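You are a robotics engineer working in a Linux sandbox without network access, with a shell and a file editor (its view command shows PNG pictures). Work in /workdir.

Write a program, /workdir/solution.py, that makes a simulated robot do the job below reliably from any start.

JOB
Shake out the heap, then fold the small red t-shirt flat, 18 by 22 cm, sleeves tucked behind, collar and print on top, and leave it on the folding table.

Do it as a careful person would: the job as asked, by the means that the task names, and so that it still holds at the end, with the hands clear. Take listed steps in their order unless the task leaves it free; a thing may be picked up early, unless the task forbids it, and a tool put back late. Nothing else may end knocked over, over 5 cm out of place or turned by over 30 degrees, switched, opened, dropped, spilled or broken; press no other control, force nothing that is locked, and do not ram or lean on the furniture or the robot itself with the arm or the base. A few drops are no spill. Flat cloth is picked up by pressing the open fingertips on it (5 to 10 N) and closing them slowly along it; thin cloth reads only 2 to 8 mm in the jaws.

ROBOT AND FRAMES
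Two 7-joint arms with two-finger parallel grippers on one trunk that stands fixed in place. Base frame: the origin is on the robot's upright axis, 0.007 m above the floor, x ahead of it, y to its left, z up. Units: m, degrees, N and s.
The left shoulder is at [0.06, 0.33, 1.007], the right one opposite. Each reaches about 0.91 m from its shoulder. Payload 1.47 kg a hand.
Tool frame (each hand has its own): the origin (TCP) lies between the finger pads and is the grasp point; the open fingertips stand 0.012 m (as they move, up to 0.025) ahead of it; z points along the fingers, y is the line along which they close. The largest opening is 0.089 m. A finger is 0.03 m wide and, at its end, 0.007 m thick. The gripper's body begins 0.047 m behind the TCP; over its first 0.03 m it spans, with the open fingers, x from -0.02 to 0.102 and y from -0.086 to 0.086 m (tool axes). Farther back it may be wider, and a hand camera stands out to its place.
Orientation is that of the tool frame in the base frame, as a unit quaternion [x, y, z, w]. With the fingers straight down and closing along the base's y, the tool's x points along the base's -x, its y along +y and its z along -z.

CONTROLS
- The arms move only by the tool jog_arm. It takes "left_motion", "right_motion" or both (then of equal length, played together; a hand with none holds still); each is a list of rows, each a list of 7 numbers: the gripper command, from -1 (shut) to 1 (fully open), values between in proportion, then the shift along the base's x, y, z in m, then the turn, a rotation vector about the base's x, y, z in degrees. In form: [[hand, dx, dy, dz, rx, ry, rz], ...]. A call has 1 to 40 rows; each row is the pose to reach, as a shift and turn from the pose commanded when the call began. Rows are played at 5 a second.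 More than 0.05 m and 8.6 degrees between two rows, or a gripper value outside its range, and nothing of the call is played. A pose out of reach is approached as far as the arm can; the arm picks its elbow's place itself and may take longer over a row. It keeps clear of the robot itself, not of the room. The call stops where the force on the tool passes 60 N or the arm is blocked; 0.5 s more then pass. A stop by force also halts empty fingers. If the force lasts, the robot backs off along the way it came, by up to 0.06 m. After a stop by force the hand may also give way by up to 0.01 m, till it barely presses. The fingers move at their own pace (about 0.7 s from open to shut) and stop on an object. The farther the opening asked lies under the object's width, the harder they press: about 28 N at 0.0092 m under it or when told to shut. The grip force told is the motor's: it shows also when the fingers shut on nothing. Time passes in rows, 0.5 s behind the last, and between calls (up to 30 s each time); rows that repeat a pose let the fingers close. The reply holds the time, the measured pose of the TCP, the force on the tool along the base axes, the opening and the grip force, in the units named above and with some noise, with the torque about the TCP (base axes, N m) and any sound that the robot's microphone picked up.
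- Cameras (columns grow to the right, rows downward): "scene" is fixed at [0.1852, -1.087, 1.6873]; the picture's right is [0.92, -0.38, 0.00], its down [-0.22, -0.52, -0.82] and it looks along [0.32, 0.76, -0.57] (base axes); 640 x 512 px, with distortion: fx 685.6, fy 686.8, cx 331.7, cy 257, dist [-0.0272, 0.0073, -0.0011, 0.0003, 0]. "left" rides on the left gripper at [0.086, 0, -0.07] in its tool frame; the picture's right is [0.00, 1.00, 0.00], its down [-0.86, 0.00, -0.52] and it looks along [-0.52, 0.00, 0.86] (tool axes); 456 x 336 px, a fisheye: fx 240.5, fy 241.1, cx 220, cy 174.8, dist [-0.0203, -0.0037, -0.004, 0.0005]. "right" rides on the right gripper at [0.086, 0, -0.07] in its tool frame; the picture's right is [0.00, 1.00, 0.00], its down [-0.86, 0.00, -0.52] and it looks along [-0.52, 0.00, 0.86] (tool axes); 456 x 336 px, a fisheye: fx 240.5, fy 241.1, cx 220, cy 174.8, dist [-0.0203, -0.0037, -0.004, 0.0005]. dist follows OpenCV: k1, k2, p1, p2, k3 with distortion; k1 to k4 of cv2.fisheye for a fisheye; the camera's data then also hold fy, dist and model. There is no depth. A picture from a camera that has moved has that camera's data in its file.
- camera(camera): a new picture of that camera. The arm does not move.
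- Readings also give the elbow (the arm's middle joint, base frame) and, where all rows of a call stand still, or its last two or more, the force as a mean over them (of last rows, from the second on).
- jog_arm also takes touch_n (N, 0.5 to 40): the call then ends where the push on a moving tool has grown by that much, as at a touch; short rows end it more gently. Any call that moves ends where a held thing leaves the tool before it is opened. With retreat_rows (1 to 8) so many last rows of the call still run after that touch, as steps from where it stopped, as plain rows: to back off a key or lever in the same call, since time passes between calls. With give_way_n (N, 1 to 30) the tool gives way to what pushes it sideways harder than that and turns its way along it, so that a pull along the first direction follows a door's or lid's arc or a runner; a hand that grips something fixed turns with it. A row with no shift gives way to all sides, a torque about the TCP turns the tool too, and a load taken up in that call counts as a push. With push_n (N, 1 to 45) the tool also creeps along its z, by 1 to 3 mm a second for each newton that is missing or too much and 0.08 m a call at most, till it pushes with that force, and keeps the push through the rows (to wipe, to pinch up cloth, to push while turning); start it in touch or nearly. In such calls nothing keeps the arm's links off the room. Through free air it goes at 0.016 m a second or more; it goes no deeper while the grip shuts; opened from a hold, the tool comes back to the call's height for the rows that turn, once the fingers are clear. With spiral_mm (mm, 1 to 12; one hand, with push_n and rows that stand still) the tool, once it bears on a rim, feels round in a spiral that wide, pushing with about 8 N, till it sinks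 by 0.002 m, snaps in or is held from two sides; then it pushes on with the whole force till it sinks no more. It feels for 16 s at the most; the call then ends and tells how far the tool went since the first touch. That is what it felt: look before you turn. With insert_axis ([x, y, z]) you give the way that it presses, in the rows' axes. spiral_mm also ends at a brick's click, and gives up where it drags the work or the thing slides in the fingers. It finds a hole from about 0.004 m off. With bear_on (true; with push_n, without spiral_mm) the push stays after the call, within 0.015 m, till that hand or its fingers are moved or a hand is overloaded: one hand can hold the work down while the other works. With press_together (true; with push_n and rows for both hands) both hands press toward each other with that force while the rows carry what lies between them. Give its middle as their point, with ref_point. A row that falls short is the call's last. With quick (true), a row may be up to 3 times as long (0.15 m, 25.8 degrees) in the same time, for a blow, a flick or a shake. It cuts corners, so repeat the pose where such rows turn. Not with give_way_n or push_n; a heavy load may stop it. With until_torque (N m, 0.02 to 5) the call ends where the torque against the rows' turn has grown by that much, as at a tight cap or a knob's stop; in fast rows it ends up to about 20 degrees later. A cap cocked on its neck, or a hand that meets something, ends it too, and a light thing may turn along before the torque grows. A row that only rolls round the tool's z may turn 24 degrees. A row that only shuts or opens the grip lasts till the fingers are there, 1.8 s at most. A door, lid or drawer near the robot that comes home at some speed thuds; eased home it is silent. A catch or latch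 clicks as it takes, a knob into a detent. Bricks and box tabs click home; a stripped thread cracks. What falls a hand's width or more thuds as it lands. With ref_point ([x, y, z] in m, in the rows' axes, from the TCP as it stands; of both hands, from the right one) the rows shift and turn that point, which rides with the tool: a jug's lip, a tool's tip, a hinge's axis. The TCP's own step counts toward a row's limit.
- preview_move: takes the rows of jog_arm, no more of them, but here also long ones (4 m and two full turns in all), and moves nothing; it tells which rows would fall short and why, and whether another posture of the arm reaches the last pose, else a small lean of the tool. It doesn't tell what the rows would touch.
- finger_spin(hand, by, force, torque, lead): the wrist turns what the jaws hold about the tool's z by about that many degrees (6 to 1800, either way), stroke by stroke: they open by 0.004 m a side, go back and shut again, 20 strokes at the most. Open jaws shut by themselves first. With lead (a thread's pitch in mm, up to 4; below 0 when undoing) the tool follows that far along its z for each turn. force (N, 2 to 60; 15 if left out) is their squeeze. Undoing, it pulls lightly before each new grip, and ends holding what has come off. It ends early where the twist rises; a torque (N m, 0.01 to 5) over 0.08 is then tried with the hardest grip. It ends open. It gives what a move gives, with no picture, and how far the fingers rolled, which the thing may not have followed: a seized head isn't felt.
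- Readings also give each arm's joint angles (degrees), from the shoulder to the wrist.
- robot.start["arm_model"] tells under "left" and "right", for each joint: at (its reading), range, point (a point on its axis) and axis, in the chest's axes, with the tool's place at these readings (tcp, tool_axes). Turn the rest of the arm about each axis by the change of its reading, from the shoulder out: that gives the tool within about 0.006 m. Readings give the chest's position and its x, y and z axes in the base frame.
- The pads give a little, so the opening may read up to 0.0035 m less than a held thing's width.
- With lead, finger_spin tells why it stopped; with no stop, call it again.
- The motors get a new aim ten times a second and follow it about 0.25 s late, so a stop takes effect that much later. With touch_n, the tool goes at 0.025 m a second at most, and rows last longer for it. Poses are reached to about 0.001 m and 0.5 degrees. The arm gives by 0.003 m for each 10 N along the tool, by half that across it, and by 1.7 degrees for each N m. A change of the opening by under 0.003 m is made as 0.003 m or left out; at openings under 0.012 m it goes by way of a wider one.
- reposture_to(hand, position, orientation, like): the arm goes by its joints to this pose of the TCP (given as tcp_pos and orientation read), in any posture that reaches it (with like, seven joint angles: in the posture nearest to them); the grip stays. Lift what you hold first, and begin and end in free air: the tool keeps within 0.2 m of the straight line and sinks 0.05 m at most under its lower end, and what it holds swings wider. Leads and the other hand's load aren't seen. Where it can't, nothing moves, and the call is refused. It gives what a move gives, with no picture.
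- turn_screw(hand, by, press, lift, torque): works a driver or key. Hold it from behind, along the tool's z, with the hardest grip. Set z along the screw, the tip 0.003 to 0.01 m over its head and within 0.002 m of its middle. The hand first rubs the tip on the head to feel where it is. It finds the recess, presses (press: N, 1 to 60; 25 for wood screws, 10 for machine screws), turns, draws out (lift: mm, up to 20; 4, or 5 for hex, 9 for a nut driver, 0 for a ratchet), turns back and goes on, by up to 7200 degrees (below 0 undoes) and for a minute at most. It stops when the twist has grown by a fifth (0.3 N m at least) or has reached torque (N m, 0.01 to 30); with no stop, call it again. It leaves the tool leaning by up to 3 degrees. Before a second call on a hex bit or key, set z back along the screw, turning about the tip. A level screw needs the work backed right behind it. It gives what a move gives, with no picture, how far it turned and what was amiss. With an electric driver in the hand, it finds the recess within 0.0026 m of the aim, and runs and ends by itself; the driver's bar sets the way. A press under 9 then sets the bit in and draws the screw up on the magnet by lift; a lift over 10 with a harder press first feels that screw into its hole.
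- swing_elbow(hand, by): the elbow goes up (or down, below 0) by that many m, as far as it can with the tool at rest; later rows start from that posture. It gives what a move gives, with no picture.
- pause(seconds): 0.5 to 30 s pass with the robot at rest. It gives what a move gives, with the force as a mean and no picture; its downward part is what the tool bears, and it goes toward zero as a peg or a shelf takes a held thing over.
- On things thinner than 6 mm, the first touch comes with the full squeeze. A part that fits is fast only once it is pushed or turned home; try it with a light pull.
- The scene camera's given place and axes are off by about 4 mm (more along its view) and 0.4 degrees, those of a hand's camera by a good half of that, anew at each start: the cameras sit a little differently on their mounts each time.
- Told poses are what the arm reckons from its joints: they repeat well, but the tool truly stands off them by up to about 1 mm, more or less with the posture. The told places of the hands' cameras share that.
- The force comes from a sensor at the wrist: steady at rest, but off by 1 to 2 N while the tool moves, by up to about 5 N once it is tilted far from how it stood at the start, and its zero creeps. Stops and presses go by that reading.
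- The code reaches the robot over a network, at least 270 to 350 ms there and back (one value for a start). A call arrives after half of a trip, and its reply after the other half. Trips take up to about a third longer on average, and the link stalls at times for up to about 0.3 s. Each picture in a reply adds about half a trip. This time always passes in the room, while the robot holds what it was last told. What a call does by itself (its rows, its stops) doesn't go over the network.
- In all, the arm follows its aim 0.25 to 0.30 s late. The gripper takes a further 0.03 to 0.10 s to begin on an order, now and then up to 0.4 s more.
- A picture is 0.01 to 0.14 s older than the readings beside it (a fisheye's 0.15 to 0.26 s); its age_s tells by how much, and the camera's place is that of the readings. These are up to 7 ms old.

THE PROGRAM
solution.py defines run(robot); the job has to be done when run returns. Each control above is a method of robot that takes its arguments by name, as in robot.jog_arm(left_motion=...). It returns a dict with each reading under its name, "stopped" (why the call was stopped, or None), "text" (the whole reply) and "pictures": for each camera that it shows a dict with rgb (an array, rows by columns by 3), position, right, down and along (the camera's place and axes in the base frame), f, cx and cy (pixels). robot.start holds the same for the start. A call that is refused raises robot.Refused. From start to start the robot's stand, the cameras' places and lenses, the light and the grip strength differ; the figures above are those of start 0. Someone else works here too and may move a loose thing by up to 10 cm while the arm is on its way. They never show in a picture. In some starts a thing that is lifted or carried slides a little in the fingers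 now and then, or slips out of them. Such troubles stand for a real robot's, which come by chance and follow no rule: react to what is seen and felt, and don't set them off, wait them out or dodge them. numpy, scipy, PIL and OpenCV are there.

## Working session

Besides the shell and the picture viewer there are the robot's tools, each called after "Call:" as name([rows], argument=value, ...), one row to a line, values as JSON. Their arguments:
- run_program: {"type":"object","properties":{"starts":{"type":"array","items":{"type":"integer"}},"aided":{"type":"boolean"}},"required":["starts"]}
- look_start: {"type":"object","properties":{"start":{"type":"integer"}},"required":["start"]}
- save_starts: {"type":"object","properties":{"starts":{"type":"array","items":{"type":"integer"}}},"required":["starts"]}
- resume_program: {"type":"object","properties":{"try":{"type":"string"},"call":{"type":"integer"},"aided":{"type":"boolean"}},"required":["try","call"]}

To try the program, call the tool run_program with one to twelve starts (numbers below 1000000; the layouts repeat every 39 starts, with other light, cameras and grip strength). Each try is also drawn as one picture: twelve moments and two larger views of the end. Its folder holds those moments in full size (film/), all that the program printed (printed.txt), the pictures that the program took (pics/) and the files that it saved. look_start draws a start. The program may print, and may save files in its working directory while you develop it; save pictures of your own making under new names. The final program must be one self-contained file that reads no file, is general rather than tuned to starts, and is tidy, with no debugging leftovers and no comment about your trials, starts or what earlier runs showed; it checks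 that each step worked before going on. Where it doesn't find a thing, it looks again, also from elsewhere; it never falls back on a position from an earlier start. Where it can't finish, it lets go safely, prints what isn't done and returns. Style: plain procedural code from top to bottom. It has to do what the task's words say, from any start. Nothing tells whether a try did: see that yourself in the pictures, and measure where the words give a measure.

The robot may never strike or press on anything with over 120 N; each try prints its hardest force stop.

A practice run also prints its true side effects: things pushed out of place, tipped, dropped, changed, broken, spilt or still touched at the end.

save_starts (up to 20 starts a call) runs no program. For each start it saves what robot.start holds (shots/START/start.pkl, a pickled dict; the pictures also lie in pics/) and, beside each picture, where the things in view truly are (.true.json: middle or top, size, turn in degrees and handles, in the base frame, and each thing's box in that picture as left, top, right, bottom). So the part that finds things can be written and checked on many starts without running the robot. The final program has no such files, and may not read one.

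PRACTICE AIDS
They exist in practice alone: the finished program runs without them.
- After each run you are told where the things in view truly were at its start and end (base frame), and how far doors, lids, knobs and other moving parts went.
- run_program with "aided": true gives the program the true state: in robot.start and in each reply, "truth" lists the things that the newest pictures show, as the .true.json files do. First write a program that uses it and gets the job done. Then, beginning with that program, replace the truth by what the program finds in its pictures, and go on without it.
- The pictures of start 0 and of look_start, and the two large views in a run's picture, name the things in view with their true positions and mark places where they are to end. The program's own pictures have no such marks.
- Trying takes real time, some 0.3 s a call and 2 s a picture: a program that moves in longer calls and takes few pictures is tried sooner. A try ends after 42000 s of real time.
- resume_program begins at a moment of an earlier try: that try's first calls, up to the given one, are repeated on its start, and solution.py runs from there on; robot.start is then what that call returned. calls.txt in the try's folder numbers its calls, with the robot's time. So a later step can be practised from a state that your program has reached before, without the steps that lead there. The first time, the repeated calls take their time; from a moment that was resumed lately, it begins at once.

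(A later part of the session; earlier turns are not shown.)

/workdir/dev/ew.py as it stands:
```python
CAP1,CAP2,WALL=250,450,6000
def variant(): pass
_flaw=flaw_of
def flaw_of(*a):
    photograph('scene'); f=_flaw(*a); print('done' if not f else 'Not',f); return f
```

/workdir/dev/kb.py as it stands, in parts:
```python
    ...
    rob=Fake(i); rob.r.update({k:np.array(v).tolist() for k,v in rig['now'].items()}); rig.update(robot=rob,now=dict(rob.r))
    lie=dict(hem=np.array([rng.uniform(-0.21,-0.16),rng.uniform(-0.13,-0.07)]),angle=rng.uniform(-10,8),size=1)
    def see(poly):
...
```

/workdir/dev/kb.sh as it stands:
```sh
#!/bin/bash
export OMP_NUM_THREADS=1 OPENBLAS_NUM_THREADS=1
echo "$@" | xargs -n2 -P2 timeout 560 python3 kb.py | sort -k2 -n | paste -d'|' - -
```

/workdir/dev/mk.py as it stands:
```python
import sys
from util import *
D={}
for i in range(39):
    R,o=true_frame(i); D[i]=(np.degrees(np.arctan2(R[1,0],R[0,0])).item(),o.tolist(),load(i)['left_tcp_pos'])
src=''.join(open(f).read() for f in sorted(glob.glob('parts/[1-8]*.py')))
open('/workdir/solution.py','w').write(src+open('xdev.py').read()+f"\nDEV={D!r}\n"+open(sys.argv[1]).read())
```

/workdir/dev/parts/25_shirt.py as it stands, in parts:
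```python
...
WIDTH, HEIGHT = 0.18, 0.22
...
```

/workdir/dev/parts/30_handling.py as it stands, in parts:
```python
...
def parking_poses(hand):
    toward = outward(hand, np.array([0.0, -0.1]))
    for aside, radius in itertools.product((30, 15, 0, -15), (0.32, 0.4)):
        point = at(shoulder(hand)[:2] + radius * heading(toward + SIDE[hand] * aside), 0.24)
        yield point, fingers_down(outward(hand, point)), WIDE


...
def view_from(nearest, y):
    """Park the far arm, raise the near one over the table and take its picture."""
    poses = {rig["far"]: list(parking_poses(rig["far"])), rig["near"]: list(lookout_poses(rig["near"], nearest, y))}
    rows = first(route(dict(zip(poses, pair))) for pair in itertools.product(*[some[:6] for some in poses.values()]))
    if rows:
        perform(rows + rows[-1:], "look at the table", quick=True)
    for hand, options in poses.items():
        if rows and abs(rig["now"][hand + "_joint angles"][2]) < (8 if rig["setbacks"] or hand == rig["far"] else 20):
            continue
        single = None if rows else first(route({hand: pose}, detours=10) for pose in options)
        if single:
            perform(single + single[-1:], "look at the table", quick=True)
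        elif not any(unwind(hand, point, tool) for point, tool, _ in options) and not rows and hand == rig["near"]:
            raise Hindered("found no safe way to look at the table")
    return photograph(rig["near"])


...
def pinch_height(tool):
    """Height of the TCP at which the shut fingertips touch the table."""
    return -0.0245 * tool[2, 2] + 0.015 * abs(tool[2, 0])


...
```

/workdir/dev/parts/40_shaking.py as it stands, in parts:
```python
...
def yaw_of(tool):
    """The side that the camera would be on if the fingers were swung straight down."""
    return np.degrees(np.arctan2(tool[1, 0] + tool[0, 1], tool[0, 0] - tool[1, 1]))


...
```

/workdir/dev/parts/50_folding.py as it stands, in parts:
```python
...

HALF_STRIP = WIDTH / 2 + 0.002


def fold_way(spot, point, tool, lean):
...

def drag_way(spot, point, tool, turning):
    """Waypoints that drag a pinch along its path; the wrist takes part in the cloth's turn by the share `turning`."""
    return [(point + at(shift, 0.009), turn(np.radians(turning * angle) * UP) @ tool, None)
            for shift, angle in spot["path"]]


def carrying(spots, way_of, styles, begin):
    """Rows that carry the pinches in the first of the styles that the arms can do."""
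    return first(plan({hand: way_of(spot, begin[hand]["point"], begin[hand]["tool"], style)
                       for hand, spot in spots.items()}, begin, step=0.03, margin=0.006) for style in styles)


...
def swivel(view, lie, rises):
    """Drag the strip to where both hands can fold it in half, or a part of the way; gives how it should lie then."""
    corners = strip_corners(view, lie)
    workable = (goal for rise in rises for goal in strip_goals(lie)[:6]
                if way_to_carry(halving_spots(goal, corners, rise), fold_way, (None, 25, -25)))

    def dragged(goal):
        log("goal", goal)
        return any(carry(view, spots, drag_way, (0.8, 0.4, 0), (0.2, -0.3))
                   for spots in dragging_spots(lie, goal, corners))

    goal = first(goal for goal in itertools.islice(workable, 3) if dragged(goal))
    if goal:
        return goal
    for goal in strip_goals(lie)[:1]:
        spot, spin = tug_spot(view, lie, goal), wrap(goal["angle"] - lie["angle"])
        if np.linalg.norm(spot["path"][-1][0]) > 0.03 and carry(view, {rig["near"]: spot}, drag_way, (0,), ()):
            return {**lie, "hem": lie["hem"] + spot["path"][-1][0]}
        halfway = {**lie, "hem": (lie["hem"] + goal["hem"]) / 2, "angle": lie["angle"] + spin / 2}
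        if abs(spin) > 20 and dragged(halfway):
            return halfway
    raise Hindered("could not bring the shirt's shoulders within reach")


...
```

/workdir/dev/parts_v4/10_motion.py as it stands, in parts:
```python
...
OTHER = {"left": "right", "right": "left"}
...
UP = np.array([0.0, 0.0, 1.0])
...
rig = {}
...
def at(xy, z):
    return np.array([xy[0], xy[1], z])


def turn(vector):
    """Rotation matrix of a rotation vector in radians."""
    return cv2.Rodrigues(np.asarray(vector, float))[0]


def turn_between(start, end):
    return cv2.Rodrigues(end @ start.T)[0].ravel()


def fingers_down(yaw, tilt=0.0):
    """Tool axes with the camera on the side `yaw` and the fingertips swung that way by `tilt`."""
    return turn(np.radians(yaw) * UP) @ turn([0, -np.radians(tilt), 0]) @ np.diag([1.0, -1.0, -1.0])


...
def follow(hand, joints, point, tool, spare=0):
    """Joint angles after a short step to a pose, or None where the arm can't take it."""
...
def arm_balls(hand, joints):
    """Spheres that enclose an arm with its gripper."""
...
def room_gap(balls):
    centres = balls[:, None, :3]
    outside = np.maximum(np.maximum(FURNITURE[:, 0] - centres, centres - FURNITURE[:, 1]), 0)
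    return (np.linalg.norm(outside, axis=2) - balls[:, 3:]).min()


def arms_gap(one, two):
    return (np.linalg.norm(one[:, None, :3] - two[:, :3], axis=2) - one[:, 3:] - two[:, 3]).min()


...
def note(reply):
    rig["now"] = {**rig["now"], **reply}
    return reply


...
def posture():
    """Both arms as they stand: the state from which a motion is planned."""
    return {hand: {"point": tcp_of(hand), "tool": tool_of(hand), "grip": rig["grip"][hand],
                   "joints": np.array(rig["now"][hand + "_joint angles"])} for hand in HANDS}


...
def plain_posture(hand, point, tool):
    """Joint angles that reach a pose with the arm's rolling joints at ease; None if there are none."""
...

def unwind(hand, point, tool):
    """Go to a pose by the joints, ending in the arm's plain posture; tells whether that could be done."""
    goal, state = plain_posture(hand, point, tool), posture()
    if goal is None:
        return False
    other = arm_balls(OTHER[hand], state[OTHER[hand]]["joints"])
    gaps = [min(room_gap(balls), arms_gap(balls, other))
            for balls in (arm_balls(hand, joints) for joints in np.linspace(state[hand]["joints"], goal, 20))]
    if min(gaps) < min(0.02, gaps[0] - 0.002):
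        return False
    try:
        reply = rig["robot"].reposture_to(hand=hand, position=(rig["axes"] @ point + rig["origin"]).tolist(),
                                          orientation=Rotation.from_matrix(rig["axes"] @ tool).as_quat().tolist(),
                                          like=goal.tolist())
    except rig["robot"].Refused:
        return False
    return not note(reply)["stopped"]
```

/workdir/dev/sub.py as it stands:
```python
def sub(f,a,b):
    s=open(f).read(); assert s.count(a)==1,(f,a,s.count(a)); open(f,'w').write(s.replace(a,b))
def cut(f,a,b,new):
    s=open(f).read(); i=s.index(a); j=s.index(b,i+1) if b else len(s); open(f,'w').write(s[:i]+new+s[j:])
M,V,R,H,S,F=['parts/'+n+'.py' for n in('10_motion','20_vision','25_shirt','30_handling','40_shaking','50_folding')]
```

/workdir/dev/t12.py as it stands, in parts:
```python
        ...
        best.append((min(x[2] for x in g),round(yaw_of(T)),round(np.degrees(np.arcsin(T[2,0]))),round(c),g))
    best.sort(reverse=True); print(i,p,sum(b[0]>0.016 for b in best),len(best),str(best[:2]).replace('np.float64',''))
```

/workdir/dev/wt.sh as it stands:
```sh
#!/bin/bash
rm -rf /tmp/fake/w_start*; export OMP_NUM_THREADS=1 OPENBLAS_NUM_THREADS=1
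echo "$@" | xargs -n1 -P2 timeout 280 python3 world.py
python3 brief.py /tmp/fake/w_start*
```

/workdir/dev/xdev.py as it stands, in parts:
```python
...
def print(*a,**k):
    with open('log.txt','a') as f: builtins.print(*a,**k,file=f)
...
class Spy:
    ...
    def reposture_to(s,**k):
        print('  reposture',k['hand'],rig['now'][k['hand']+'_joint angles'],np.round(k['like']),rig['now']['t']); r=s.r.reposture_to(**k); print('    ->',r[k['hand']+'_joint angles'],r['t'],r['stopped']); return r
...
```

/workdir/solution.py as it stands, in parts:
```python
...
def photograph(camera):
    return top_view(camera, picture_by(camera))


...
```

```bash
cd /workdir/dev && cat > /tmp/dbg.py <<'E'
P=posture(); other=arm_balls('right',P['right']['joints'])
for p,t,_ in parking_poses('left'):
    g=plain_posture('left',p,t)
    print(p.round(2),g if g is None else (g.round(),[round(min(room_gap(b),arms_gap(b,other)),3) for b in (arm_balls('left',j) for j in np.linspace(P['left']['joints'],g,5))]))
sys.exit()
E
python3 kb2.py 19 | sed 's/np.float64//g'
```

```text
[-0.28  0.38  0.24] (array([ 17., -30.,   0., 124.,   0.,  87.,  -0.]), [(0.089), (0.082), (0.052), (0.024), (-0.0)])
[-0.21  0.36  0.24] (array([ 17., -15.,   0., 111.,   0.,  84.,  -0.]), [(0.089), (0.076), (0.046), (0.026), (0.016)])
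[-0.31  0.3   0.24] (array([ 32., -30.,   0., 124.,   0.,  87.,  -0.]), [(0.089), (0.075), (0.038), (0.006), (-0.018)])
[-0.24  0.26  0.24] (array([ 32., -15.,   0., 111.,   0.,  84.,  -0.]), [(0.089), (0.07), (0.037), (0.02), (0.018)])
[-0.36  0.23  0.24] (array([ 47., -30.,   1., 124.,   0.,  87.,  -0.]), [(0.089), (0.068), (0.025), (-0.008), (-0.028)])
[-0.3   0.18  0.24] (array([ 47., -15.,   1., 111.,   0.,  84.,  -0.]), [(0.089), (0.064), (0.03), (0.016), (0.024)])
[-0.42  0.18  0.24] (array([ 61., -30.,   1., 124.,   0.,  87.,  -0.]), [(0.089), (0.061), (0.014), (-0.018), (-0.029)])
[-0.38  0.11  0.24] (array([ 61., -15.,   1., 111.,   0.,  84.,  -0.]), [(0.089), (0.058), (0.023), (0.016), (0.036)])
```

```bash
cd /workdir/dev && python3 - <<'E'
from sub import *
cut(M,'def unwind(',None,'''def clear_by_joints(hand, goal):
    """Whether the arm keeps off the room and the other arm while its joints turn evenly to these angles."""
    state = posture()
    other = arm_balls(OTHER[hand], state[OTHER[hand]]["joints"])
    gaps = [min(room_gap(balls), arms_gap(balls, other))
            for balls in (arm_balls(hand, joints) for joints in np.linspace(state[hand]["joints"], goal, 20))]
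    return min(gaps) > min(0.02, gaps[0] - 0.002)


def unwind(hand, point, tool):
    """Go to a pose by the joints, ending in or near the arm's plain posture; tells whether that could be done."""
    plain, joints = plain_posture(hand, point, tool), posture()[hand]["joints"]
    for share in () if plain is None else (0, 0.3, 0.5):
        goal = follow(hand, plain + share * (joints - plain), point, tool)
        if goal is not None and clear_by_joints(hand, goal):
            pose = {"position": (rig["axes"] @ point + rig["origin"]).tolist(),
                    "orientation": Rotation.from_matrix(rig["axes"] @ tool).as_quat().tolist()}
            try:
                return not note(rig["robot"].reposture_to(hand=hand, like=goal.tolist(), **pose))["stopped"]
            except rig["robot"].Refused:
                break
    return False
''')
sub(H,'''< (8 if rig["setbacks"] or hand == rig["far"] else 20)''','''< (12 if rig["setbacks"] or hand == rig["far"] else 20)''')
E
time ./kb.sh 19 21 12 30 43 48 53 4 8 14
```

```text
48 -7 FFFF..D2. S0.01/None 8s|14 -6 FFFF..D2 S0.01/45 6s
53 -6 FFFF..D2 S0.01/45 6s|19 -5 FFFF..D2 S0.01/45 5s
8 -5 FFFF..D2. S0.01/None 8s|4 -4 FFFF..D2. S0.01/None 10s
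43 -4 FFFF..D2 S0.01/45 8s|30 -2 FFFF..D2. S0.01/None 11s
21 -1 FFFF..D2 S0.01/45 7s|12 0 FFFF..D2. S0.01/None 11s
real	0m42.723s
user	1m20.104s
sys	0m0.330s
```

```bash
cd /workdir/dev && cat > e17.py <<'E'
CAP1,CAP2,WALL=1500,1700,7000
def variant(): pass
_flaw=flaw_of
def flaw_of(*a):
    photograph('scene'); f=_flaw(*a); print('done' if not f else 'Not',f); return f or 'again'
E
python3 mk.py ew.py && ./wt.sh 8 16 | cut -c1-300; python3 mk.py e17.py && python3 -c "import ast;ast.parse(open('/workdir/solution.py').read())"
```

```text
8 192s |.19 |.21 ?? |.61 ClHl |.89 HrHl |.89 HlHrs |.89 Fr |.66 Fr |.45 . . . . . . . . . . SW |.46 S.010 |.24 rect 0.175 0.212 0.985 79.320 done None The shirt is shaken out and folded, and lies on the table wi
16 149s |.17 |.43 ??s |.69 TlHl |.91 |.91 Fl |.68 Fl |.41 . . SW |.41 S.010 |.22 rect 0.175 0.214 0.884 81.560 done None The shirt is shaken out and folded, and lies on the table wi
```

```bash
cd /workdir/dev && python3 - <<'E'
from sub import *
cut(F,'def drag_way(','def carrying(','''def drag_way(spot, point, tool, style):
    """Waypoints that drag a pinch along its path. The style tells by what shares the wrist turns along and straightens up."""
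    turning, straightening = style
    upright, way = turn_between(tool, fingers_down(yaw_of(tool))), []
    for share, (shift, angle) in zip(np.linspace(0, 1, len(spot["path"])), spot["path"]):
        turned = turn(np.radians(turning * angle) * UP) @ turn(share * straightening * upright) @ tool
        way.append((at(point[:2] + shift + 0.02 * (tool - turned)[:2, 2], pinch_height(turned) + 0.012), turned, None))
    return way


''')
sub(F,'drag_way, (0.8, 0.4, 0), (0.2, -0.3))','drag_way, DRAG_STYLES[:4], DRAG_STYLES[4:])')
sub(F,'drag_way, (0,), ())','drag_way, DRAG_STYLES[:2], ())')
sub(F,'''HALF_STRIP = WIDTH / 2 + 0.002
''','''HALF_STRIP = WIDTH / 2 + 0.002
DRAG_STYLES = ((0.8, 1), (0.8, 0), (0.4, 1), (0.2, 0), (0.5, 0.5), (0, 1), (-0.3, 0))
''')
E
sed -i 's/rng.uniform(-0.21,-0.16)/rng.uniform(-0.20,-0.15)/' kb.py; time ./kb.sh 19 21 12 30 43 48 53 4 8 14 9 1 3 5 2 11 7 20
```

```text
11 -49 FF..FF..D2 S0.01/45 7s|2 -49 FFFF..D2. S0.01/None 7s
20 -43 FF....<could not reach the shirt's si>.F....D2..... S0.233/None 31s|7 -39 FFF.F............D2......D2... S0.19/None 40s
48 -7 FFFF..D2. S0.01/None 7s|9 -7 FFFF..D2. S0.01/None 8s
14 -6 FFFF..D2 S0.01/45 7s|53 -6 FFFF..D2 S0.01/45 5s
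19 -5 FFFF..D2 S0.01/45 5s|8 -5 FFFF..D2. S0.01/None 8s
4 -4 FFFF..D2. S0.01/None 10s|43 -4 FFFF..D2 S0.01/45 8s
1 -3 FFFF..D2 S0.01/45 5s|30 -2 FFFF..D2. S0.01/None 12s
21 -1 FFFF..D2 S0.01/45 7s|12 0 FFFF..D2. S0.01/None 11s
5 40 FFFF..D2 S0.01/45 4s|3 52 FFFF..D2 S0.01/45 4s
real	2m3.197s
user	3m8.131s
sys	0m0.485s
```

```bash
cd /workdir/dev && wc -l parts/* && cat e17.py && cat xdev.py && cat mk.py
```

```text
  362 parts/10_motion.py
  154 parts/20_vision.py
   84 parts/22_table.py
  116 parts/25_shirt.py
  242 parts/30_handling.py
  330 parts/40_shaking.py
  215 parts/50_folding.py
   83 parts/60_main.py
 1586 total
CAP1,CAP2,WALL=1500,1700,7000
def variant(): pass
_flaw=flaw_of
def flaw_of(*a):
    photograph('scene'); f=_flaw(*a); print('done' if not f else 'Not',f); return f or 'again'

# ================= development harness
import pickle, time, builtins
def print(*a,**k):
    with open('log.txt','a') as f: builtins.print(*a,**k,file=f)
def short(v):
    if isinstance(v,np.ndarray): return str(v.round(3).tolist()) if v.size<=4 else '.'
    if isinstance(v,(float,np.floating)): return f'{v:.3f}'
    if isinstance(v,dict): return '{'+' '.join(f'{k}:{short(x)}' for k,x in v.items())+'}'
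    if isinstance(v,(list,tuple)): return '('+' '.join(map(short,v))+')' if len(v)<6 else '.'
    return str(v)[:40]
def log(*a): print('  ',*map(short,a))
def status(tag=''):
    r=rig['now']
    print(f"{r['t']:.0f}s/{time.time()-rig['w']:.0f}",tag,*[f"{h[0]}{short(tcp_of(h))}w{r[h+'_gripper_width']*1000:.1f}" for h in HANDS if rig['grip'][h]<0])
def traced(*names):
    for n in names:
        def w(*a,_f=globals()[n],_n=n,**k):
            try: return _f(*a,**k)
            finally: status(_n)
        globals()[n]=w
class Spy:
    def __init__(s,r): s.r=r; s.start=r.start; s.Refused=r.Refused
    def __getattr__(s,n): return getattr(s.r,n)
    def jog_arm(s,**k):
        t=rig['now']['t']; r=s.r.jog_arm(**k); keep=lambda d:{a:b for a,b in d.items() if a.startswith(('left_','right_')) or a in('t','stopped')}
        with open('jogs.pk','ab') as f: pickle.dump((keep(rig['now']),k,keep(r)),f)
        if r['stopped'] and 'as was asked' not in r['stopped']: print('  STOPPED',r['stopped'])
        for l in r['text'].split('\n'):
            if l and not l.startswith(('t:','left_','right_','chest','left joints','right joints','stops so','hardest','stopped in')): print('  >',l)
        return r
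    def reposture_to(s,**k):
        print('  reposture',k['hand'],rig['now'][k['hand']+'_joint angles'],np.round(k['like']),rig['now']['t']); r=s.r.reposture_to(**k); print('    ->',r[k['hand']+'_joint angles'],r['t'],r['stopped']); return r
    def camera(s,camera):
        r=s.r.camera(camera=camera); rig['n']+=1
        if 'axes' not in rig: return r
        t=[t for t in r.get('truth',[]) if 'shirt' in t['name']]
        rig['truth']={k:(to_table(v) if k in('centre','corners','own_corners','neck') else v) for k,v in t[0].items()} if t else None
        tag='scene' if camera=='scene' else 'top' if tcp_of(camera)[2]>0.35 else 'near'
        pickle.dump(dict(pic=r['pictures'][camera],R=rig['axes'],o=rig['origin'],truth=rig['truth'],tag=tag,memo=rig.get('memo'),start={k:rig['start'][k] for k in('arm_model','chest position','chest axes')},r={k:v for k,v in rig['now'].items() if k not in('pictures','text','arm_model')}),open(f"s{rig['n']:03d}_{tag}_{camera}.pkl",'wb'))
        if tag=='top': print(f"== s{rig['n']:03d} {rig['now']['t']:.0f}s",rig['truth'] and rig['truth']['lies_open'],rig['truth'] and round(rig['truth'].get('top_z',0)-rig['origin'][2],3))
        return r
class Cap(Exception): pass
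_step,_find,_run=next_step,find_table,run
def next_step(attempt):
    rig['memo']=dict(attempt)
    if rig['now']['t']>(CAP2 if attempt['lie'] else CAP1) or time.time()-rig['w']>WALL+(400 if attempt['lie'] else 0): look(-0.07); raise Cap()
    return _step(attempt)
def find_table():
    if 'flat' in dir(rig['robot'].r):
        set_frame(YAW,ORG); rig["near"], rig["far"] = sorted(HANDS, key=lambda hand: np.linalg.norm(shoulder(hand)[:2] - [0, -0.05]))
        for h in(rig['far'],rig['near']): turn_camera_out(h)
        feel_table(rig['start']['pictures'])
    else: _find()
    log('frame',NO,rig['yaw']-YAW,(rig['origin']-ORG)@rig['axes'])
def run(robot):
    global YAW,ORG,NO
    NO=min(DEV,key=lambda i:np.linalg.norm(np.array(DEV[i][2])-robot.start.get('left_tcp_pos',0)))
    YAW,ORG,_=DEV[NO]; rig.update(n=0,w=time.time(),why=None); variant()
    try: _run(Spy(robot))
    except Cap: print('CAP')
    except Exception:
        import traceback; print(traceback.format_exc()[-900:])
traced('pinch','stretch','let_go')
import sys
from util import *
D={}
for i in range(39):
    R,o=true_frame(i); D[i]=(np.degrees(np.arctan2(R[1,0],R[0,0])).item(),o.tolist(),load(i)['left_tcp_pos'])
src=''.join(open(f).read() for f in sorted(glob.glob('parts/[1-8]*.py')))
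open('/workdir/solution.py','w').write(src+open('xdev.py').read()+f"\nDEV={D!r}\n"+open(sys.argv[1]).read())
```

```bash
cd /workdir/dev && cat parts/10_motion* parts/20_vision*
```

```text
import itertools

import cv2
import numpy as np
from scipy import ndimage
from scipy.spatial import cKDTree
from scipy.spatial.transform import Rotation

HANDS = ("left", "right")
OTHER = {"left": "right", "right": "left"}
SIDE = {"left": 1.0, "right": -1.0}
UP = np.array([0.0, 0.0, 1.0])

# All work is planned in the table's frame: z up from its top, x toward the wall, y to the left.
FRONT, BACK, RIGHT, LEFT = -0.197, 0.40, -0.348, 0.64
FURNITURE = np.array([
    [[FRONT, -1.5, -1.0], [1.0, 1.0, 0.0]],        # table and washer
    [[0.07, 0.205, 0.0], [1.0, 1.0, 0.35]],        # towel warmer
    [[0.025, 0.23, 0.13], [0.08, 0.26, 0.27]],     # its handle
    [[0.19, -1.5, 0.51], [1.0, 0.06, 1.0]],        # shelf with its load
    [[0.27, -1.5, 0.42], [1.0, 0.0, 0.52]],        # shelf brackets
    [[0.33, 0.06, 0.0], [1.0, 0.25, 0.25]],        # plug and cord
    [[0.40, -1.5, -1.0], [1.0, 1.0, 2.0]],         # back wall
    [[-2.0, 0.645, -1.0], [1.0, 1.0, 2.0]],        # side wall
    [[-0.72, 0.595, 0.05], [-0.15, 0.7, 0.44]],    # towel rail
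])
WRIST_REACH = 0.632
HAND_CAMERA = np.array([0.086, 0.0, -0.07])
SHUT, WIDE = -1.0, 1.0
BRISK = {"step": 0.09, "swing": 20.0}
FASTEST = {"step": 0.149, "swing": 25.5}

rig = {}


# ---------------------------------------------------------------- geometry

def unit(v):
    v = np.asarray(v, float)
    return v / (np.linalg.norm(v, axis=-1, keepdims=True) + 1e-12)


def heading(degrees):
    return np.array([np.cos(np.radians(degrees)), np.sin(np.radians(degrees))])


def bearing(v):
    return np.degrees(np.arctan2(v[1], v[0]))


def wrap(degrees):
    return (degrees + 180) % 360 - 180


def across(v):
    return np.array([-v[1], v[0]])


def at(xy, z):
    return np.array([xy[0], xy[1], z])


def turn(vector):
    """Rotation matrix of a rotation vector in radians."""
    return cv2.Rodrigues(np.asarray(vector, float))[0]


def turn_between(start, end):
    return cv2.Rodrigues(end @ start.T)[0].ravel()


def fingers_down(yaw, tilt=0.0):
    """Tool axes with the camera on the side `yaw` and the fingertips swung that way by `tilt`."""
    return turn(np.radians(yaw) * UP) @ turn([0, -np.radians(tilt), 0]) @ np.diag([1.0, -1.0, -1.0])


def to_table(point):
    return (np.asarray(point, float) - rig["origin"]) @ rig["axes"]


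def set_frame(yaw, origin):
    """Fix the table's frame and express the arm model in it."""
    rig["yaw"], rig["axes"], rig["origin"] = yaw, turn(np.radians(yaw) * UP), np.asarray(origin, float)
    start = rig["start"]
    chest, chest_axes = np.array(start["chest position"]), np.array(start["chest axes"])
    spin = chest_axes @ rig["axes"]
    for hand in HANDS:
        model = start["arm_model"][hand]
        rig[hand] = {
            "at": np.array(model["at"]),
            "range": np.array(model["range"]),
            "point": to_table(chest + np.array(model["point"]) @ chest_axes),
            "axis": unit(np.array(model["axis"]) @ spin),
            "tcp": to_table(chest + np.array(model["tcp"]) @ chest_axes),
            "tool": Rotation.from_matrix((np.array(model["tool_axes"]) @ spin).T).as_matrix(),
        }


# ---------------------------------------------------------------- arm model

def shoulder(hand):
    return rig[hand]["point"][0]


def arm_pose(hand, joints):
    """TCP, tool axes, joint points and joint axes at these joint angles."""
    arm = rig[hand]
    spin, shift = np.eye(3), np.zeros(3)
    points, axes = np.empty((7, 3)), np.empty((7, 3))
    for i, angle in enumerate(np.radians(joints - arm["at"])):
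        points[i], axes[i] = spin @ arm["point"][i] + shift, spin @ arm["axis"][i]
        spin = spin @ turn(arm["axis"][i] * angle)
        shift = points[i] - spin @ arm["point"][i]
    return spin @ arm["tcp"] + shift, spin @ arm["tool"], points, axes


def whirl(joints):
    """Grows as the shoulder nears the posture in which it would spin round."""
    return abs(joints[2]) - 1.2 * abs(joints[1])


def follow(hand, joints, point, tool, spare=0):
    """Joint angles after a short step to a pose, or None where the arm can't take it."""
    low, high = rig[hand]["range"].T + np.array([[1], [-1]]) * (2 + 12 * spare)
    low[2], high[2], high[3], low[5] = (-70, 70, 148, 0) if spare else (-85, 85, 158, -10)
    low, high, before = np.minimum(low, joints - 0.5), np.maximum(high, joints + 0.5), joints
    joints = joints * np.resize([0.993, 1], 7)  # the controller lets the rolling joints relax
    for _ in range(14):
        tcp, now, points, axes = arm_pose(hand, joints)
        error = np.concatenate([point - tcp, 0.3 * turn_between(now, tool)])
        if error @ error < 0.001 ** 2:
            calm = whirl(joints) < max(55 - 10 * spare, whirl(before)) and np.abs(joints - before)[:4].max() < 45
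            return joints if calm and np.all((joints > low) & (joints < high)) else None
        jacobian = np.vstack([np.cross(axes, tcp - points).T, 0.3 * axes.T])
        step = np.degrees(jacobian.T @ np.linalg.solve(jacobian @ jacobian.T + 1e-4 * np.eye(6), error))
        joints = joints + step * min(1, 7 / np.abs(step).max())
    return None


def gripper_balls(tcp, tool):
    """Spheres (x, y, z, radius) that enclose a gripper's body and its camera."""
    body = np.array([[0, 0, -0.25, 0.05], [0, 0, -0.18, 0.05], [0, 0, -0.115, 0.055], [0, 0.05, -0.07, 0.032],
                     [0, -0.05, -0.07, 0.032], [0.095, 0, -0.08, 0.025]])
    return np.column_stack([tcp + body[:, :3] @ tool.T, body[:, 3]])


def arm_balls(hand, joints):
    """Spheres that enclose an arm with its gripper."""
    tcp, tool, points, axes = arm_pose(hand, joints)
    side, root, elbow, wrist = SIDE[hand], points[0], points[3], points[4]
    upper, fore = points[2] - root, side * axes[4]
    centres = [root - 0.11 * UP, root, root - 0.07 * side * axes[1], root + 0.4 * upper - 0.04 * side * axes[1],
               root + 0.7 * upper, elbow, elbow + 0.08 * side * axes[3], wrist + 0.27 * fore + 0.04 * side * axes[3],
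               wrist + 0.18 * fore, wrist + 0.09 * fore, wrist, wrist - 0.06 * side * axes[5]]
    radii = [0.06, 0.06, 0.055, 0.07, 0.055, 0.055, 0.05, 0.065, 0.045, 0.055, 0.045, 0.045]
    return np.vstack([np.column_stack([centres, radii]), gripper_balls(tcp, tool)])


def room_gap(balls):
    centres = balls[:, None, :3]
    outside = np.maximum(np.maximum(FURNITURE[:, 0] - centres, centres - FURNITURE[:, 1]), 0)
    return (np.linalg.norm(outside, axis=2) - balls[:, 3:]).min()


def arms_gap(one, two):
    return (np.linalg.norm(one[:, None, :3] - two[:, :3], axis=2) - one[:, 3:] - two[:, 3]).min()


def wrist_span(hand, point, tool):
    """How far from its shoulder the wrist has to be for this pose."""
    back = shoulder(hand) - point + 0.247 * tool[:, 2]
    along = back @ tool[:, 2]
    return np.hypot(along, np.sqrt(max(back @ back - along ** 2, 0)) - 0.076)


def leaned(hand, point, tool):
    """The tool axes, swung away from the shoulder just as far as it takes to reach the point."""
    axis = unit(np.cross(point - shoulder(hand), UP))
    for angle in np.radians(np.arange(0, 86, 1.5)):
        swung = turn(axis * angle) @ tool
        if wrist_span(hand, point, swung) <= WRIST_REACH:
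            break
    return swung


def outward(hand, point):
    return bearing(point[:2] - shoulder(hand)[:2])


def relaxed(hand, point, yaw=None):
    """Tool axes for carrying cloth: fingers down, swung out when far from the shoulder and in when near."""
    tool = fingers_down(outward(hand, point) if yaw is None else yaw)
    lean = np.interp(wrist_span(hand, point, tool), [0.15, 0.3, 0.42, 0.9], [-30, 0, 0, 70])
    return turn(np.radians(lean) * unit(np.cross(point - shoulder(hand), UP))) @ tool


# ---------------------------------------------------------------- motion

def grip_for(opening):
    return opening / 0.0445 - 1


def note(reply):
    rig["now"] = {**rig["now"], **reply}
    return reply


def tcp_of(hand):
    return to_table(rig["now"][hand + "_tcp_pos"])


def tool_of(hand):
    return rig["axes"].T @ Rotation.from_quat(rig["now"][hand + "_orientation"]).as_matrix()


def force_of(hand):
    return np.array(rig["now"][hand + "_wrist_force"]) @ rig["axes"]


def posture():
    """Both arms as they stand: the state from which a motion is planned."""
    return {hand: {"point": tcp_of(hand), "tool": tool_of(hand), "grip": rig["grip"][hand],
                   "joints": np.array(rig["now"][hand + "_joint angles"])} for hand in HANDS}


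def plan(ways, begin=None, step=0.045, swing=8.0, margin=0.012):
    """Rows along waypoints (point, tool, grip[, least rows]) per hand; None if out of reach or too tight.

    From a state marked "spare", which the arms will only roughly have, wider margins are kept."""
    state = dict(begin or posture())
    spare = state.get("spare", 0)
    balls = {hand: arm_balls(hand, state[hand]["joints"]) for hand in HANDS}
    room = {hand: min(margin + 0.006 * spare, room_gap(balls[hand]) - 0.002) for hand in ways}
    between = min(margin + 0.005 * spare, arms_gap(balls["left"], balls["right"]) - 0.002)
    rows = []
    for goals in zip(*ways.values()):
        before, legs, count = dict(state), {}, 1
        for hand, (point, tool, grip, *least) in zip(ways, goals):
            shift = np.zeros(3) if point is None else point - before[hand]["point"]
            tool = before[hand]["tool"] if tool is None else tool
            if point is not None:
                tool = leaned(hand, point, tool)
            spin = turn_between(before[hand]["tool"], tool)
            legs[hand] = shift, spin, 0.0 if grip is None else grip - before[hand]["grip"]
            count = max(count, np.linalg.norm(shift) / step, np.degrees(np.linalg.norm(spin)) / swing, *least)
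        count = int(np.ceil(count))
        for share in np.arange(1, count + 1) / count:
            for hand, (shift, spin, squeeze) in legs.items():
                point, tool = before[hand]["point"] + share * shift, turn(share * spin) @ before[hand]["tool"]
                joints = follow(hand, state[hand]["joints"], point, tool, spare)
                if joints is None:
                    rig["why"] = hand, "reach", point
                    return None
                balls[hand] = arm_balls(hand, joints)
                if room_gap(balls[hand]) < room[hand]:
                    rig["why"] = hand, "room", point
                    return None
                state[hand] = {"point": point, "tool": tool, "joints": joints,
                               "grip": before[hand]["grip"] + share * squeeze}
            if arms_gap(balls["left"], balls["right"]) < between:
                rig["why"] = "arms", point
                return None
            rows.append({**state, "moving": tuple(ways)})
    return rows


def play(rows, **options):
    """Send planned rows, forty a call; the last reply tells whether they were stopped."""
    hands = [hand for hand in HANDS if any(hand in row["moving"] for row in rows)]
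    origin = posture()
    for done in range(0, len(rows), 40):
        batch = rows[done:done + 40]
        motions = {hand + "_motion": [
            [float(np.clip(row[hand]["grip"], SHUT, WIDE)),
             *(rig["axes"] @ (row[hand]["point"] - origin[hand]["point"])).tolist(),
             *np.degrees(rig["axes"] @ turn_between(origin[hand]["tool"], row[hand]["tool"])).tolist()]
            for row in batch] for hand in hands}
        reply = note(rig["robot"].jog_arm(**motions, **options))
        origin = batch[-1]
        for hand in hands:
            rig["grip"][hand] = origin[hand]["grip"]
        if reply["stopped"]:
            break
    return reply


def together(*steps):
    """Waypoints per hand from steps that give one waypoint for each hand."""
    return {hand: [step[hand] for step in steps] for hand in steps[0]}


def chain(stages, begin=None, **pace):
    """Rows of several plans played one after the other; None if one of them fails."""
    rows = []
    for ways in stages:
        more = plan(ways, rows[-1] if rows else begin, **pace)
        if more is None:
            return None
        rows += more
    return rows


def route(goals, begin=None, detours=0):
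    """Brisk rows that take empty hands to their goals, at once or by turns: straight, over an arch or by a detour."""
    begin = begin or posture()
    for attempt in range(2 + detours):
        ways = {hand: [goal] for hand, goal in goals.items()}
        for hand in goals if attempt else ():
            middle = at((begin[hand]["point"] + goals[hand][0]) / 2, 0.34)
            if middle[0] > -0.15:
                middle[1] = min(middle[1], 0.0)
            if attempt > 1:
                middle = begin[hand]["point"] + rig["luck"].uniform([-0.25, -0.25, -0.05], [0.1, 0.2, 0.2])
            for either in (OTHER[hand], hand):
                away = middle[:2] - shoulder(either)[:2]
                middle = at(middle[:2] + unit(away) * max(0.0, 0.3 - np.linalg.norm(away)), max(middle[2], 0.14))
            ways[hand].insert(0, (middle, relaxed(hand, middle), None))
        singly = [{hand: way} for hand, way in ways.items()]
        for stages in [[ways], singly, singly[::-1]][:2 * len(ways) - 1]:
            rows = chain(stages, begin, **BRISK)
            if rows:
                return rows
    return None


def first(options):
    return next(filter(None, options), None)


def plain_posture(hand, point, tool):
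    """Joint angles that reach a pose with the arm's rolling joints at ease; None if there are none."""
    joints = np.array([0, 0, 0, 90, 0, 90, 0.0])
    joints[0] = wrap(outward(hand, point) - outward(hand, arm_pose(hand, joints)[0])) * rig[hand]["axis"][0, 2]
    tcp, axes = arm_pose(hand, joints)[:2]
    for share in (0.25, 0.5, 0.75, 1):
        if joints is not None:
            joints = follow(hand, joints, tcp + share * (point - tcp), turn(share * turn_between(axes, tool)) @ axes)
    return joints


def clear_by_joints(hand, goal):
    """Whether the arm keeps off the room and the other arm while its joints turn evenly to these angles."""
    state = posture()
    other = arm_balls(OTHER[hand], state[OTHER[hand]]["joints"])
    gaps = [min(room_gap(balls), arms_gap(balls, other))
            for balls in (arm_balls(hand, joints) for joints in np.linspace(state[hand]["joints"], goal, 20))]
    return min(gaps) > min(0.02, gaps[0] - 0.002)


def unwind(hand, point, tool):
    """Go to a pose by the joints, ending in or near the arm's plain posture; tells whether that could be done."""
    plain, joints = plain_posture(hand, point, tool), posture()[hand]["joints"]
    for share in () if plain is None else (0, 0.3, 0.5):
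        goal = follow(hand, plain + share * (joints - plain), point, tool)
        if goal is not None and clear_by_joints(hand, goal):
            pose = {"position": (rig["axes"] @ point + rig["origin"]).tolist(),
                    "orientation": Rotation.from_matrix(rig["axes"] @ tool).as_quat().tolist()}
            try:
                return not note(rig["robot"].reposture_to(hand=hand, like=goal.tolist(), **pose))["stopped"]
            except rig["robot"].Refused:
                break
    return False


# ---------------------------------------------------------------- pictures

CELL = 0.002
MAP_X, MAP_Y = np.arange(-0.30, 0.42, CELL), np.arange(-0.48, 0.64, CELL)
MAP = np.stack(np.meshgrid(MAP_X, MAP_Y, indexing="ij"), -1)
ON_TABLE = (MAP[..., 0] > FRONT) & (MAP[..., 0] < BACK) & (MAP[..., 1] > RIGHT)
UNDER_WARMER = (MAP[..., 0] > 0.06) & (MAP[..., 1] > 0.195)
OPEN_GRIPPER = np.array([
    [[-0.019, 0.040, -0.06], [0.019, 0.060, 0.016]], [[-0.019, -0.060, -0.06], [0.019, -0.040, 0.016]],
    [[-0.021, 0.045, -0.09], [0.021, 0.092, -0.022]], [[-0.021, -0.092, -0.09], [0.021, -0.045, -0.022]],
    [[-0.04, -0.07, -0.2], [0.04, 0.07, -0.062]],
])


def project(picture, points):
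    """Pixels of base-frame points, and which of them the picture covers."""
    rays = np.asarray(points, float) - picture["position"]
    x, y, z = rays @ picture["right"], rays @ picture["down"], rays @ picture["along"]
    k = picture.get("dist", np.zeros(5))
    if picture.get("model") == "fisheye":
        radius = np.hypot(x, y) + 1e-12
        angle = np.arctan2(radius, z)
        gain = angle * np.polyval([k[3], k[2], k[1], k[0], 1], angle ** 2) / radius
        u, v, covered = x * gain, y * gain, angle < 1.02
    else:
        x, y = x / np.maximum(z, 0.01), y / np.maximum(z, 0.01)
        square = x * x + y * y
        gain = np.polyval([k[4], k[1], k[0], 1], np.minimum(square, 2))
        u = x * gain + 2 * k[2] * x * y + k[3] * (square + 2 * x * x)
        v = y * gain + k[2] * (square + 2 * y * y) + 2 * k[3] * x * y
        covered = (z > 0.01) & (square < 2)
    u, v = picture["cx"] + picture["f"] * u, picture["cy"] + picture.get("fy", picture["f"]) * v
    rows, columns = picture["rgb"].shape[:2]
    return u, v, covered & (u > 1) & (u < columns - 2) & (v > 1) & (v < rows - 2)


def sample(picture, points):
    u, v, covered = project(picture, points)
    return cv2.remap(picture["rgb"], u.astype(np.float32), v.astype(np.float32), cv2.INTER_LINEAR), covered


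def behind_boxes(eye, points, boxes):
    rays = points - eye + 1e-9
    hidden = np.zeros(points.shape[:-1], bool)
    for low, high in boxes:
        one, two = (low - eye) / rays, (high - eye) / rays
        enter, leave = np.minimum(one, two).max(-1), np.maximum(one, two).min(-1)
        hidden |= (enter < leave) & (enter < 1) & (leave > 0)
    return hidden


def hidden_cells(camera, eye):
    """Cells of the map that furniture or the robot hide from a camera."""
    coarse = MAP[1::3, 1::3]
    points = np.dstack([coarse, np.full(coarse.shape[:2], 0.004)])
    hidden = behind_boxes(eye, points, FURNITURE[[1, 3]])
    rays, state = unit(points - eye), posture()
    for hand, arm in state.items():
        tcp, tool = arm["point"], arm["tool"]
        hidden |= behind_boxes((eye - tcp) @ tool, (points - tcp) @ tool, OPEN_GRIPPER)
        for ball in arm_balls(hand, arm["joints"])[:12 if hand == camera else None]:
            offset = ball[:3] - eye
            along = rays @ offset
            hidden |= (along > 0) & (offset @ offset - along ** 2 < (ball[3] + 0.015) ** 2)
    return cv2.resize(hidden.astype(np.float32), MAP.shape[1::-1]) > 0


def top_view(camera, picture):
    """A picture redrawn on the table's plane, with the table's colour made neutral."""
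    points = np.dstack([MAP, np.full(MAP.shape[:2], 0.004)])
    rgb, seen = sample(picture, points @ rig["axes"].T + rig["origin"])
    eye = to_table(picture["position"])
    seen &= ~hidden_cells(camera, eye)
    tone = np.log(cv2.GaussianBlur(rgb.astype(np.float32), (0, 0), 0.6) + 6)
    red = tone[..., 0] - tone[..., 1]
    if (seen & ON_TABLE).sum() > 500:
        bare = seen & ON_TABLE & (red < np.percentile(red[seen & ON_TABLE], 8) + 0.15)
        tone -= np.median(tone[bare], axis=0)
    return {"picture": picture, "tone": tone, "seen": seen}


def disc(radius):
    size = 2 * int(round(radius / CELL)) + 1
    return cv2.getStructuringElement(cv2.MORPH_ELLIPSE, (size, size))


def morph(mask, operation, radius):
    return cv2.morphologyEx(mask.astype(np.uint8), operation, disc(radius)) > 0


def cloth_cells(view):
    """Red cloth in a top view, with the print on it filled in."""
    tone, seen = view["tone"], view["seen"]
    red, yellow = tone[..., 0] - tone[..., 1], tone[..., 1] - tone[..., 2]
    strong = seen & ON_TABLE & (red > 0.45)
    if strong.sum() < 100:
        return np.zeros_like(seen)
    cloth = seen & (red > 0.42 * np.median(red[strong])) & (ON_TABLE | (red > yellow + 0.2))
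    cloth |= seen & (yellow > 0.6) & (MAP[..., 0] > FRONT + 0.012) & morph(cloth, cv2.MORPH_DILATE, 0.02)
    return ndimage.binary_fill_holes(morph(morph(cloth, cv2.MORPH_CLOSE, 0.004), cv2.MORPH_OPEN, 0.004))


def shirt_cells(view):
    """The largest patch of red cloth on the table."""
    labels, count = ndimage.label(cloth_cells(view))
    return labels == 1 + np.bincount(labels[ON_TABLE], minlength=count + 2)[1:].argmax()


def outline(mask):
    """The mask's rim in table coordinates, anticlockwise, a point every 4 mm."""
    rim = max(cv2.findContours(mask.astype(np.uint8), cv2.RETR_EXTERNAL, cv2.CHAIN_APPROX_NONE)[0], key=len)[:, 0]
    rim = ndimage.gaussian_filter1d(MAP[rim[:, 1], rim[:, 0]], 1.0, axis=0, mode="wrap")
    return evenly(rim, 0.004)


def evenly(polygon, step):
    closed = np.vstack([polygon, polygon[:1]])
    length = np.concatenate([[0], np.cumsum(np.linalg.norm(np.diff(closed, axis=0), axis=1))])
    stations = np.arange(0, length[-1], step)
    return np.column_stack([np.interp(stations, length, values) for values in closed.T])


def corners_of(mask):
    """Convex corners of a mask: (point, inward direction, turn in degrees)."""
    rim = outline(mask)
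    behind, ahead = unit(rim - np.roll(rim, 7, 0)), unit(np.roll(rim, -7, 0) - rim)
    bend = wrap(bearing(ahead.T) - bearing(behind.T))
    peaks = np.flatnonzero((bend == ndimage.maximum_filter1d(bend, 13, mode="wrap")) & (bend > 25))
    return [(rim[i], unit(ahead[i] - behind[i]), bend[i]) for i in peaks]


def cell_of(points):
    index = np.round((np.asarray(points) - MAP[0, 0]) / CELL).astype(int)
    return np.clip(index[..., 0], 0, len(MAP_X) - 1), np.clip(index[..., 1], 0, len(MAP_Y) - 1)


def local_shift(earlier, view, point):
    """How far the cloth round a point lies off its place in an earlier view, and the share that still differs."""
    mask, now = earlier["shirt"], cloth_cells(view)
    distance = np.linalg.norm(MAP - point, axis=-1)
    near = view["seen"] & earlier["seen"] & (distance < 0.06)
    if near.sum() < 500:
        return np.zeros(2), 0.0
    weight = np.exp(-(distance[near] / 0.035) ** 2)
    shifts = np.array(list(itertools.product(np.arange(-0.024, 0.025, CELL), repeat=2)))
    wrong = (mask[cell_of(MAP[near] - shifts[:, None])] != now[near]) @ weight / weight.sum()
    best = np.argmin(wrong + np.linalg.norm(shifts, axis=1))
    return shifts[best], wrong[best]


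def area_of(mask):
    return mask.sum() * CELL ** 2
```

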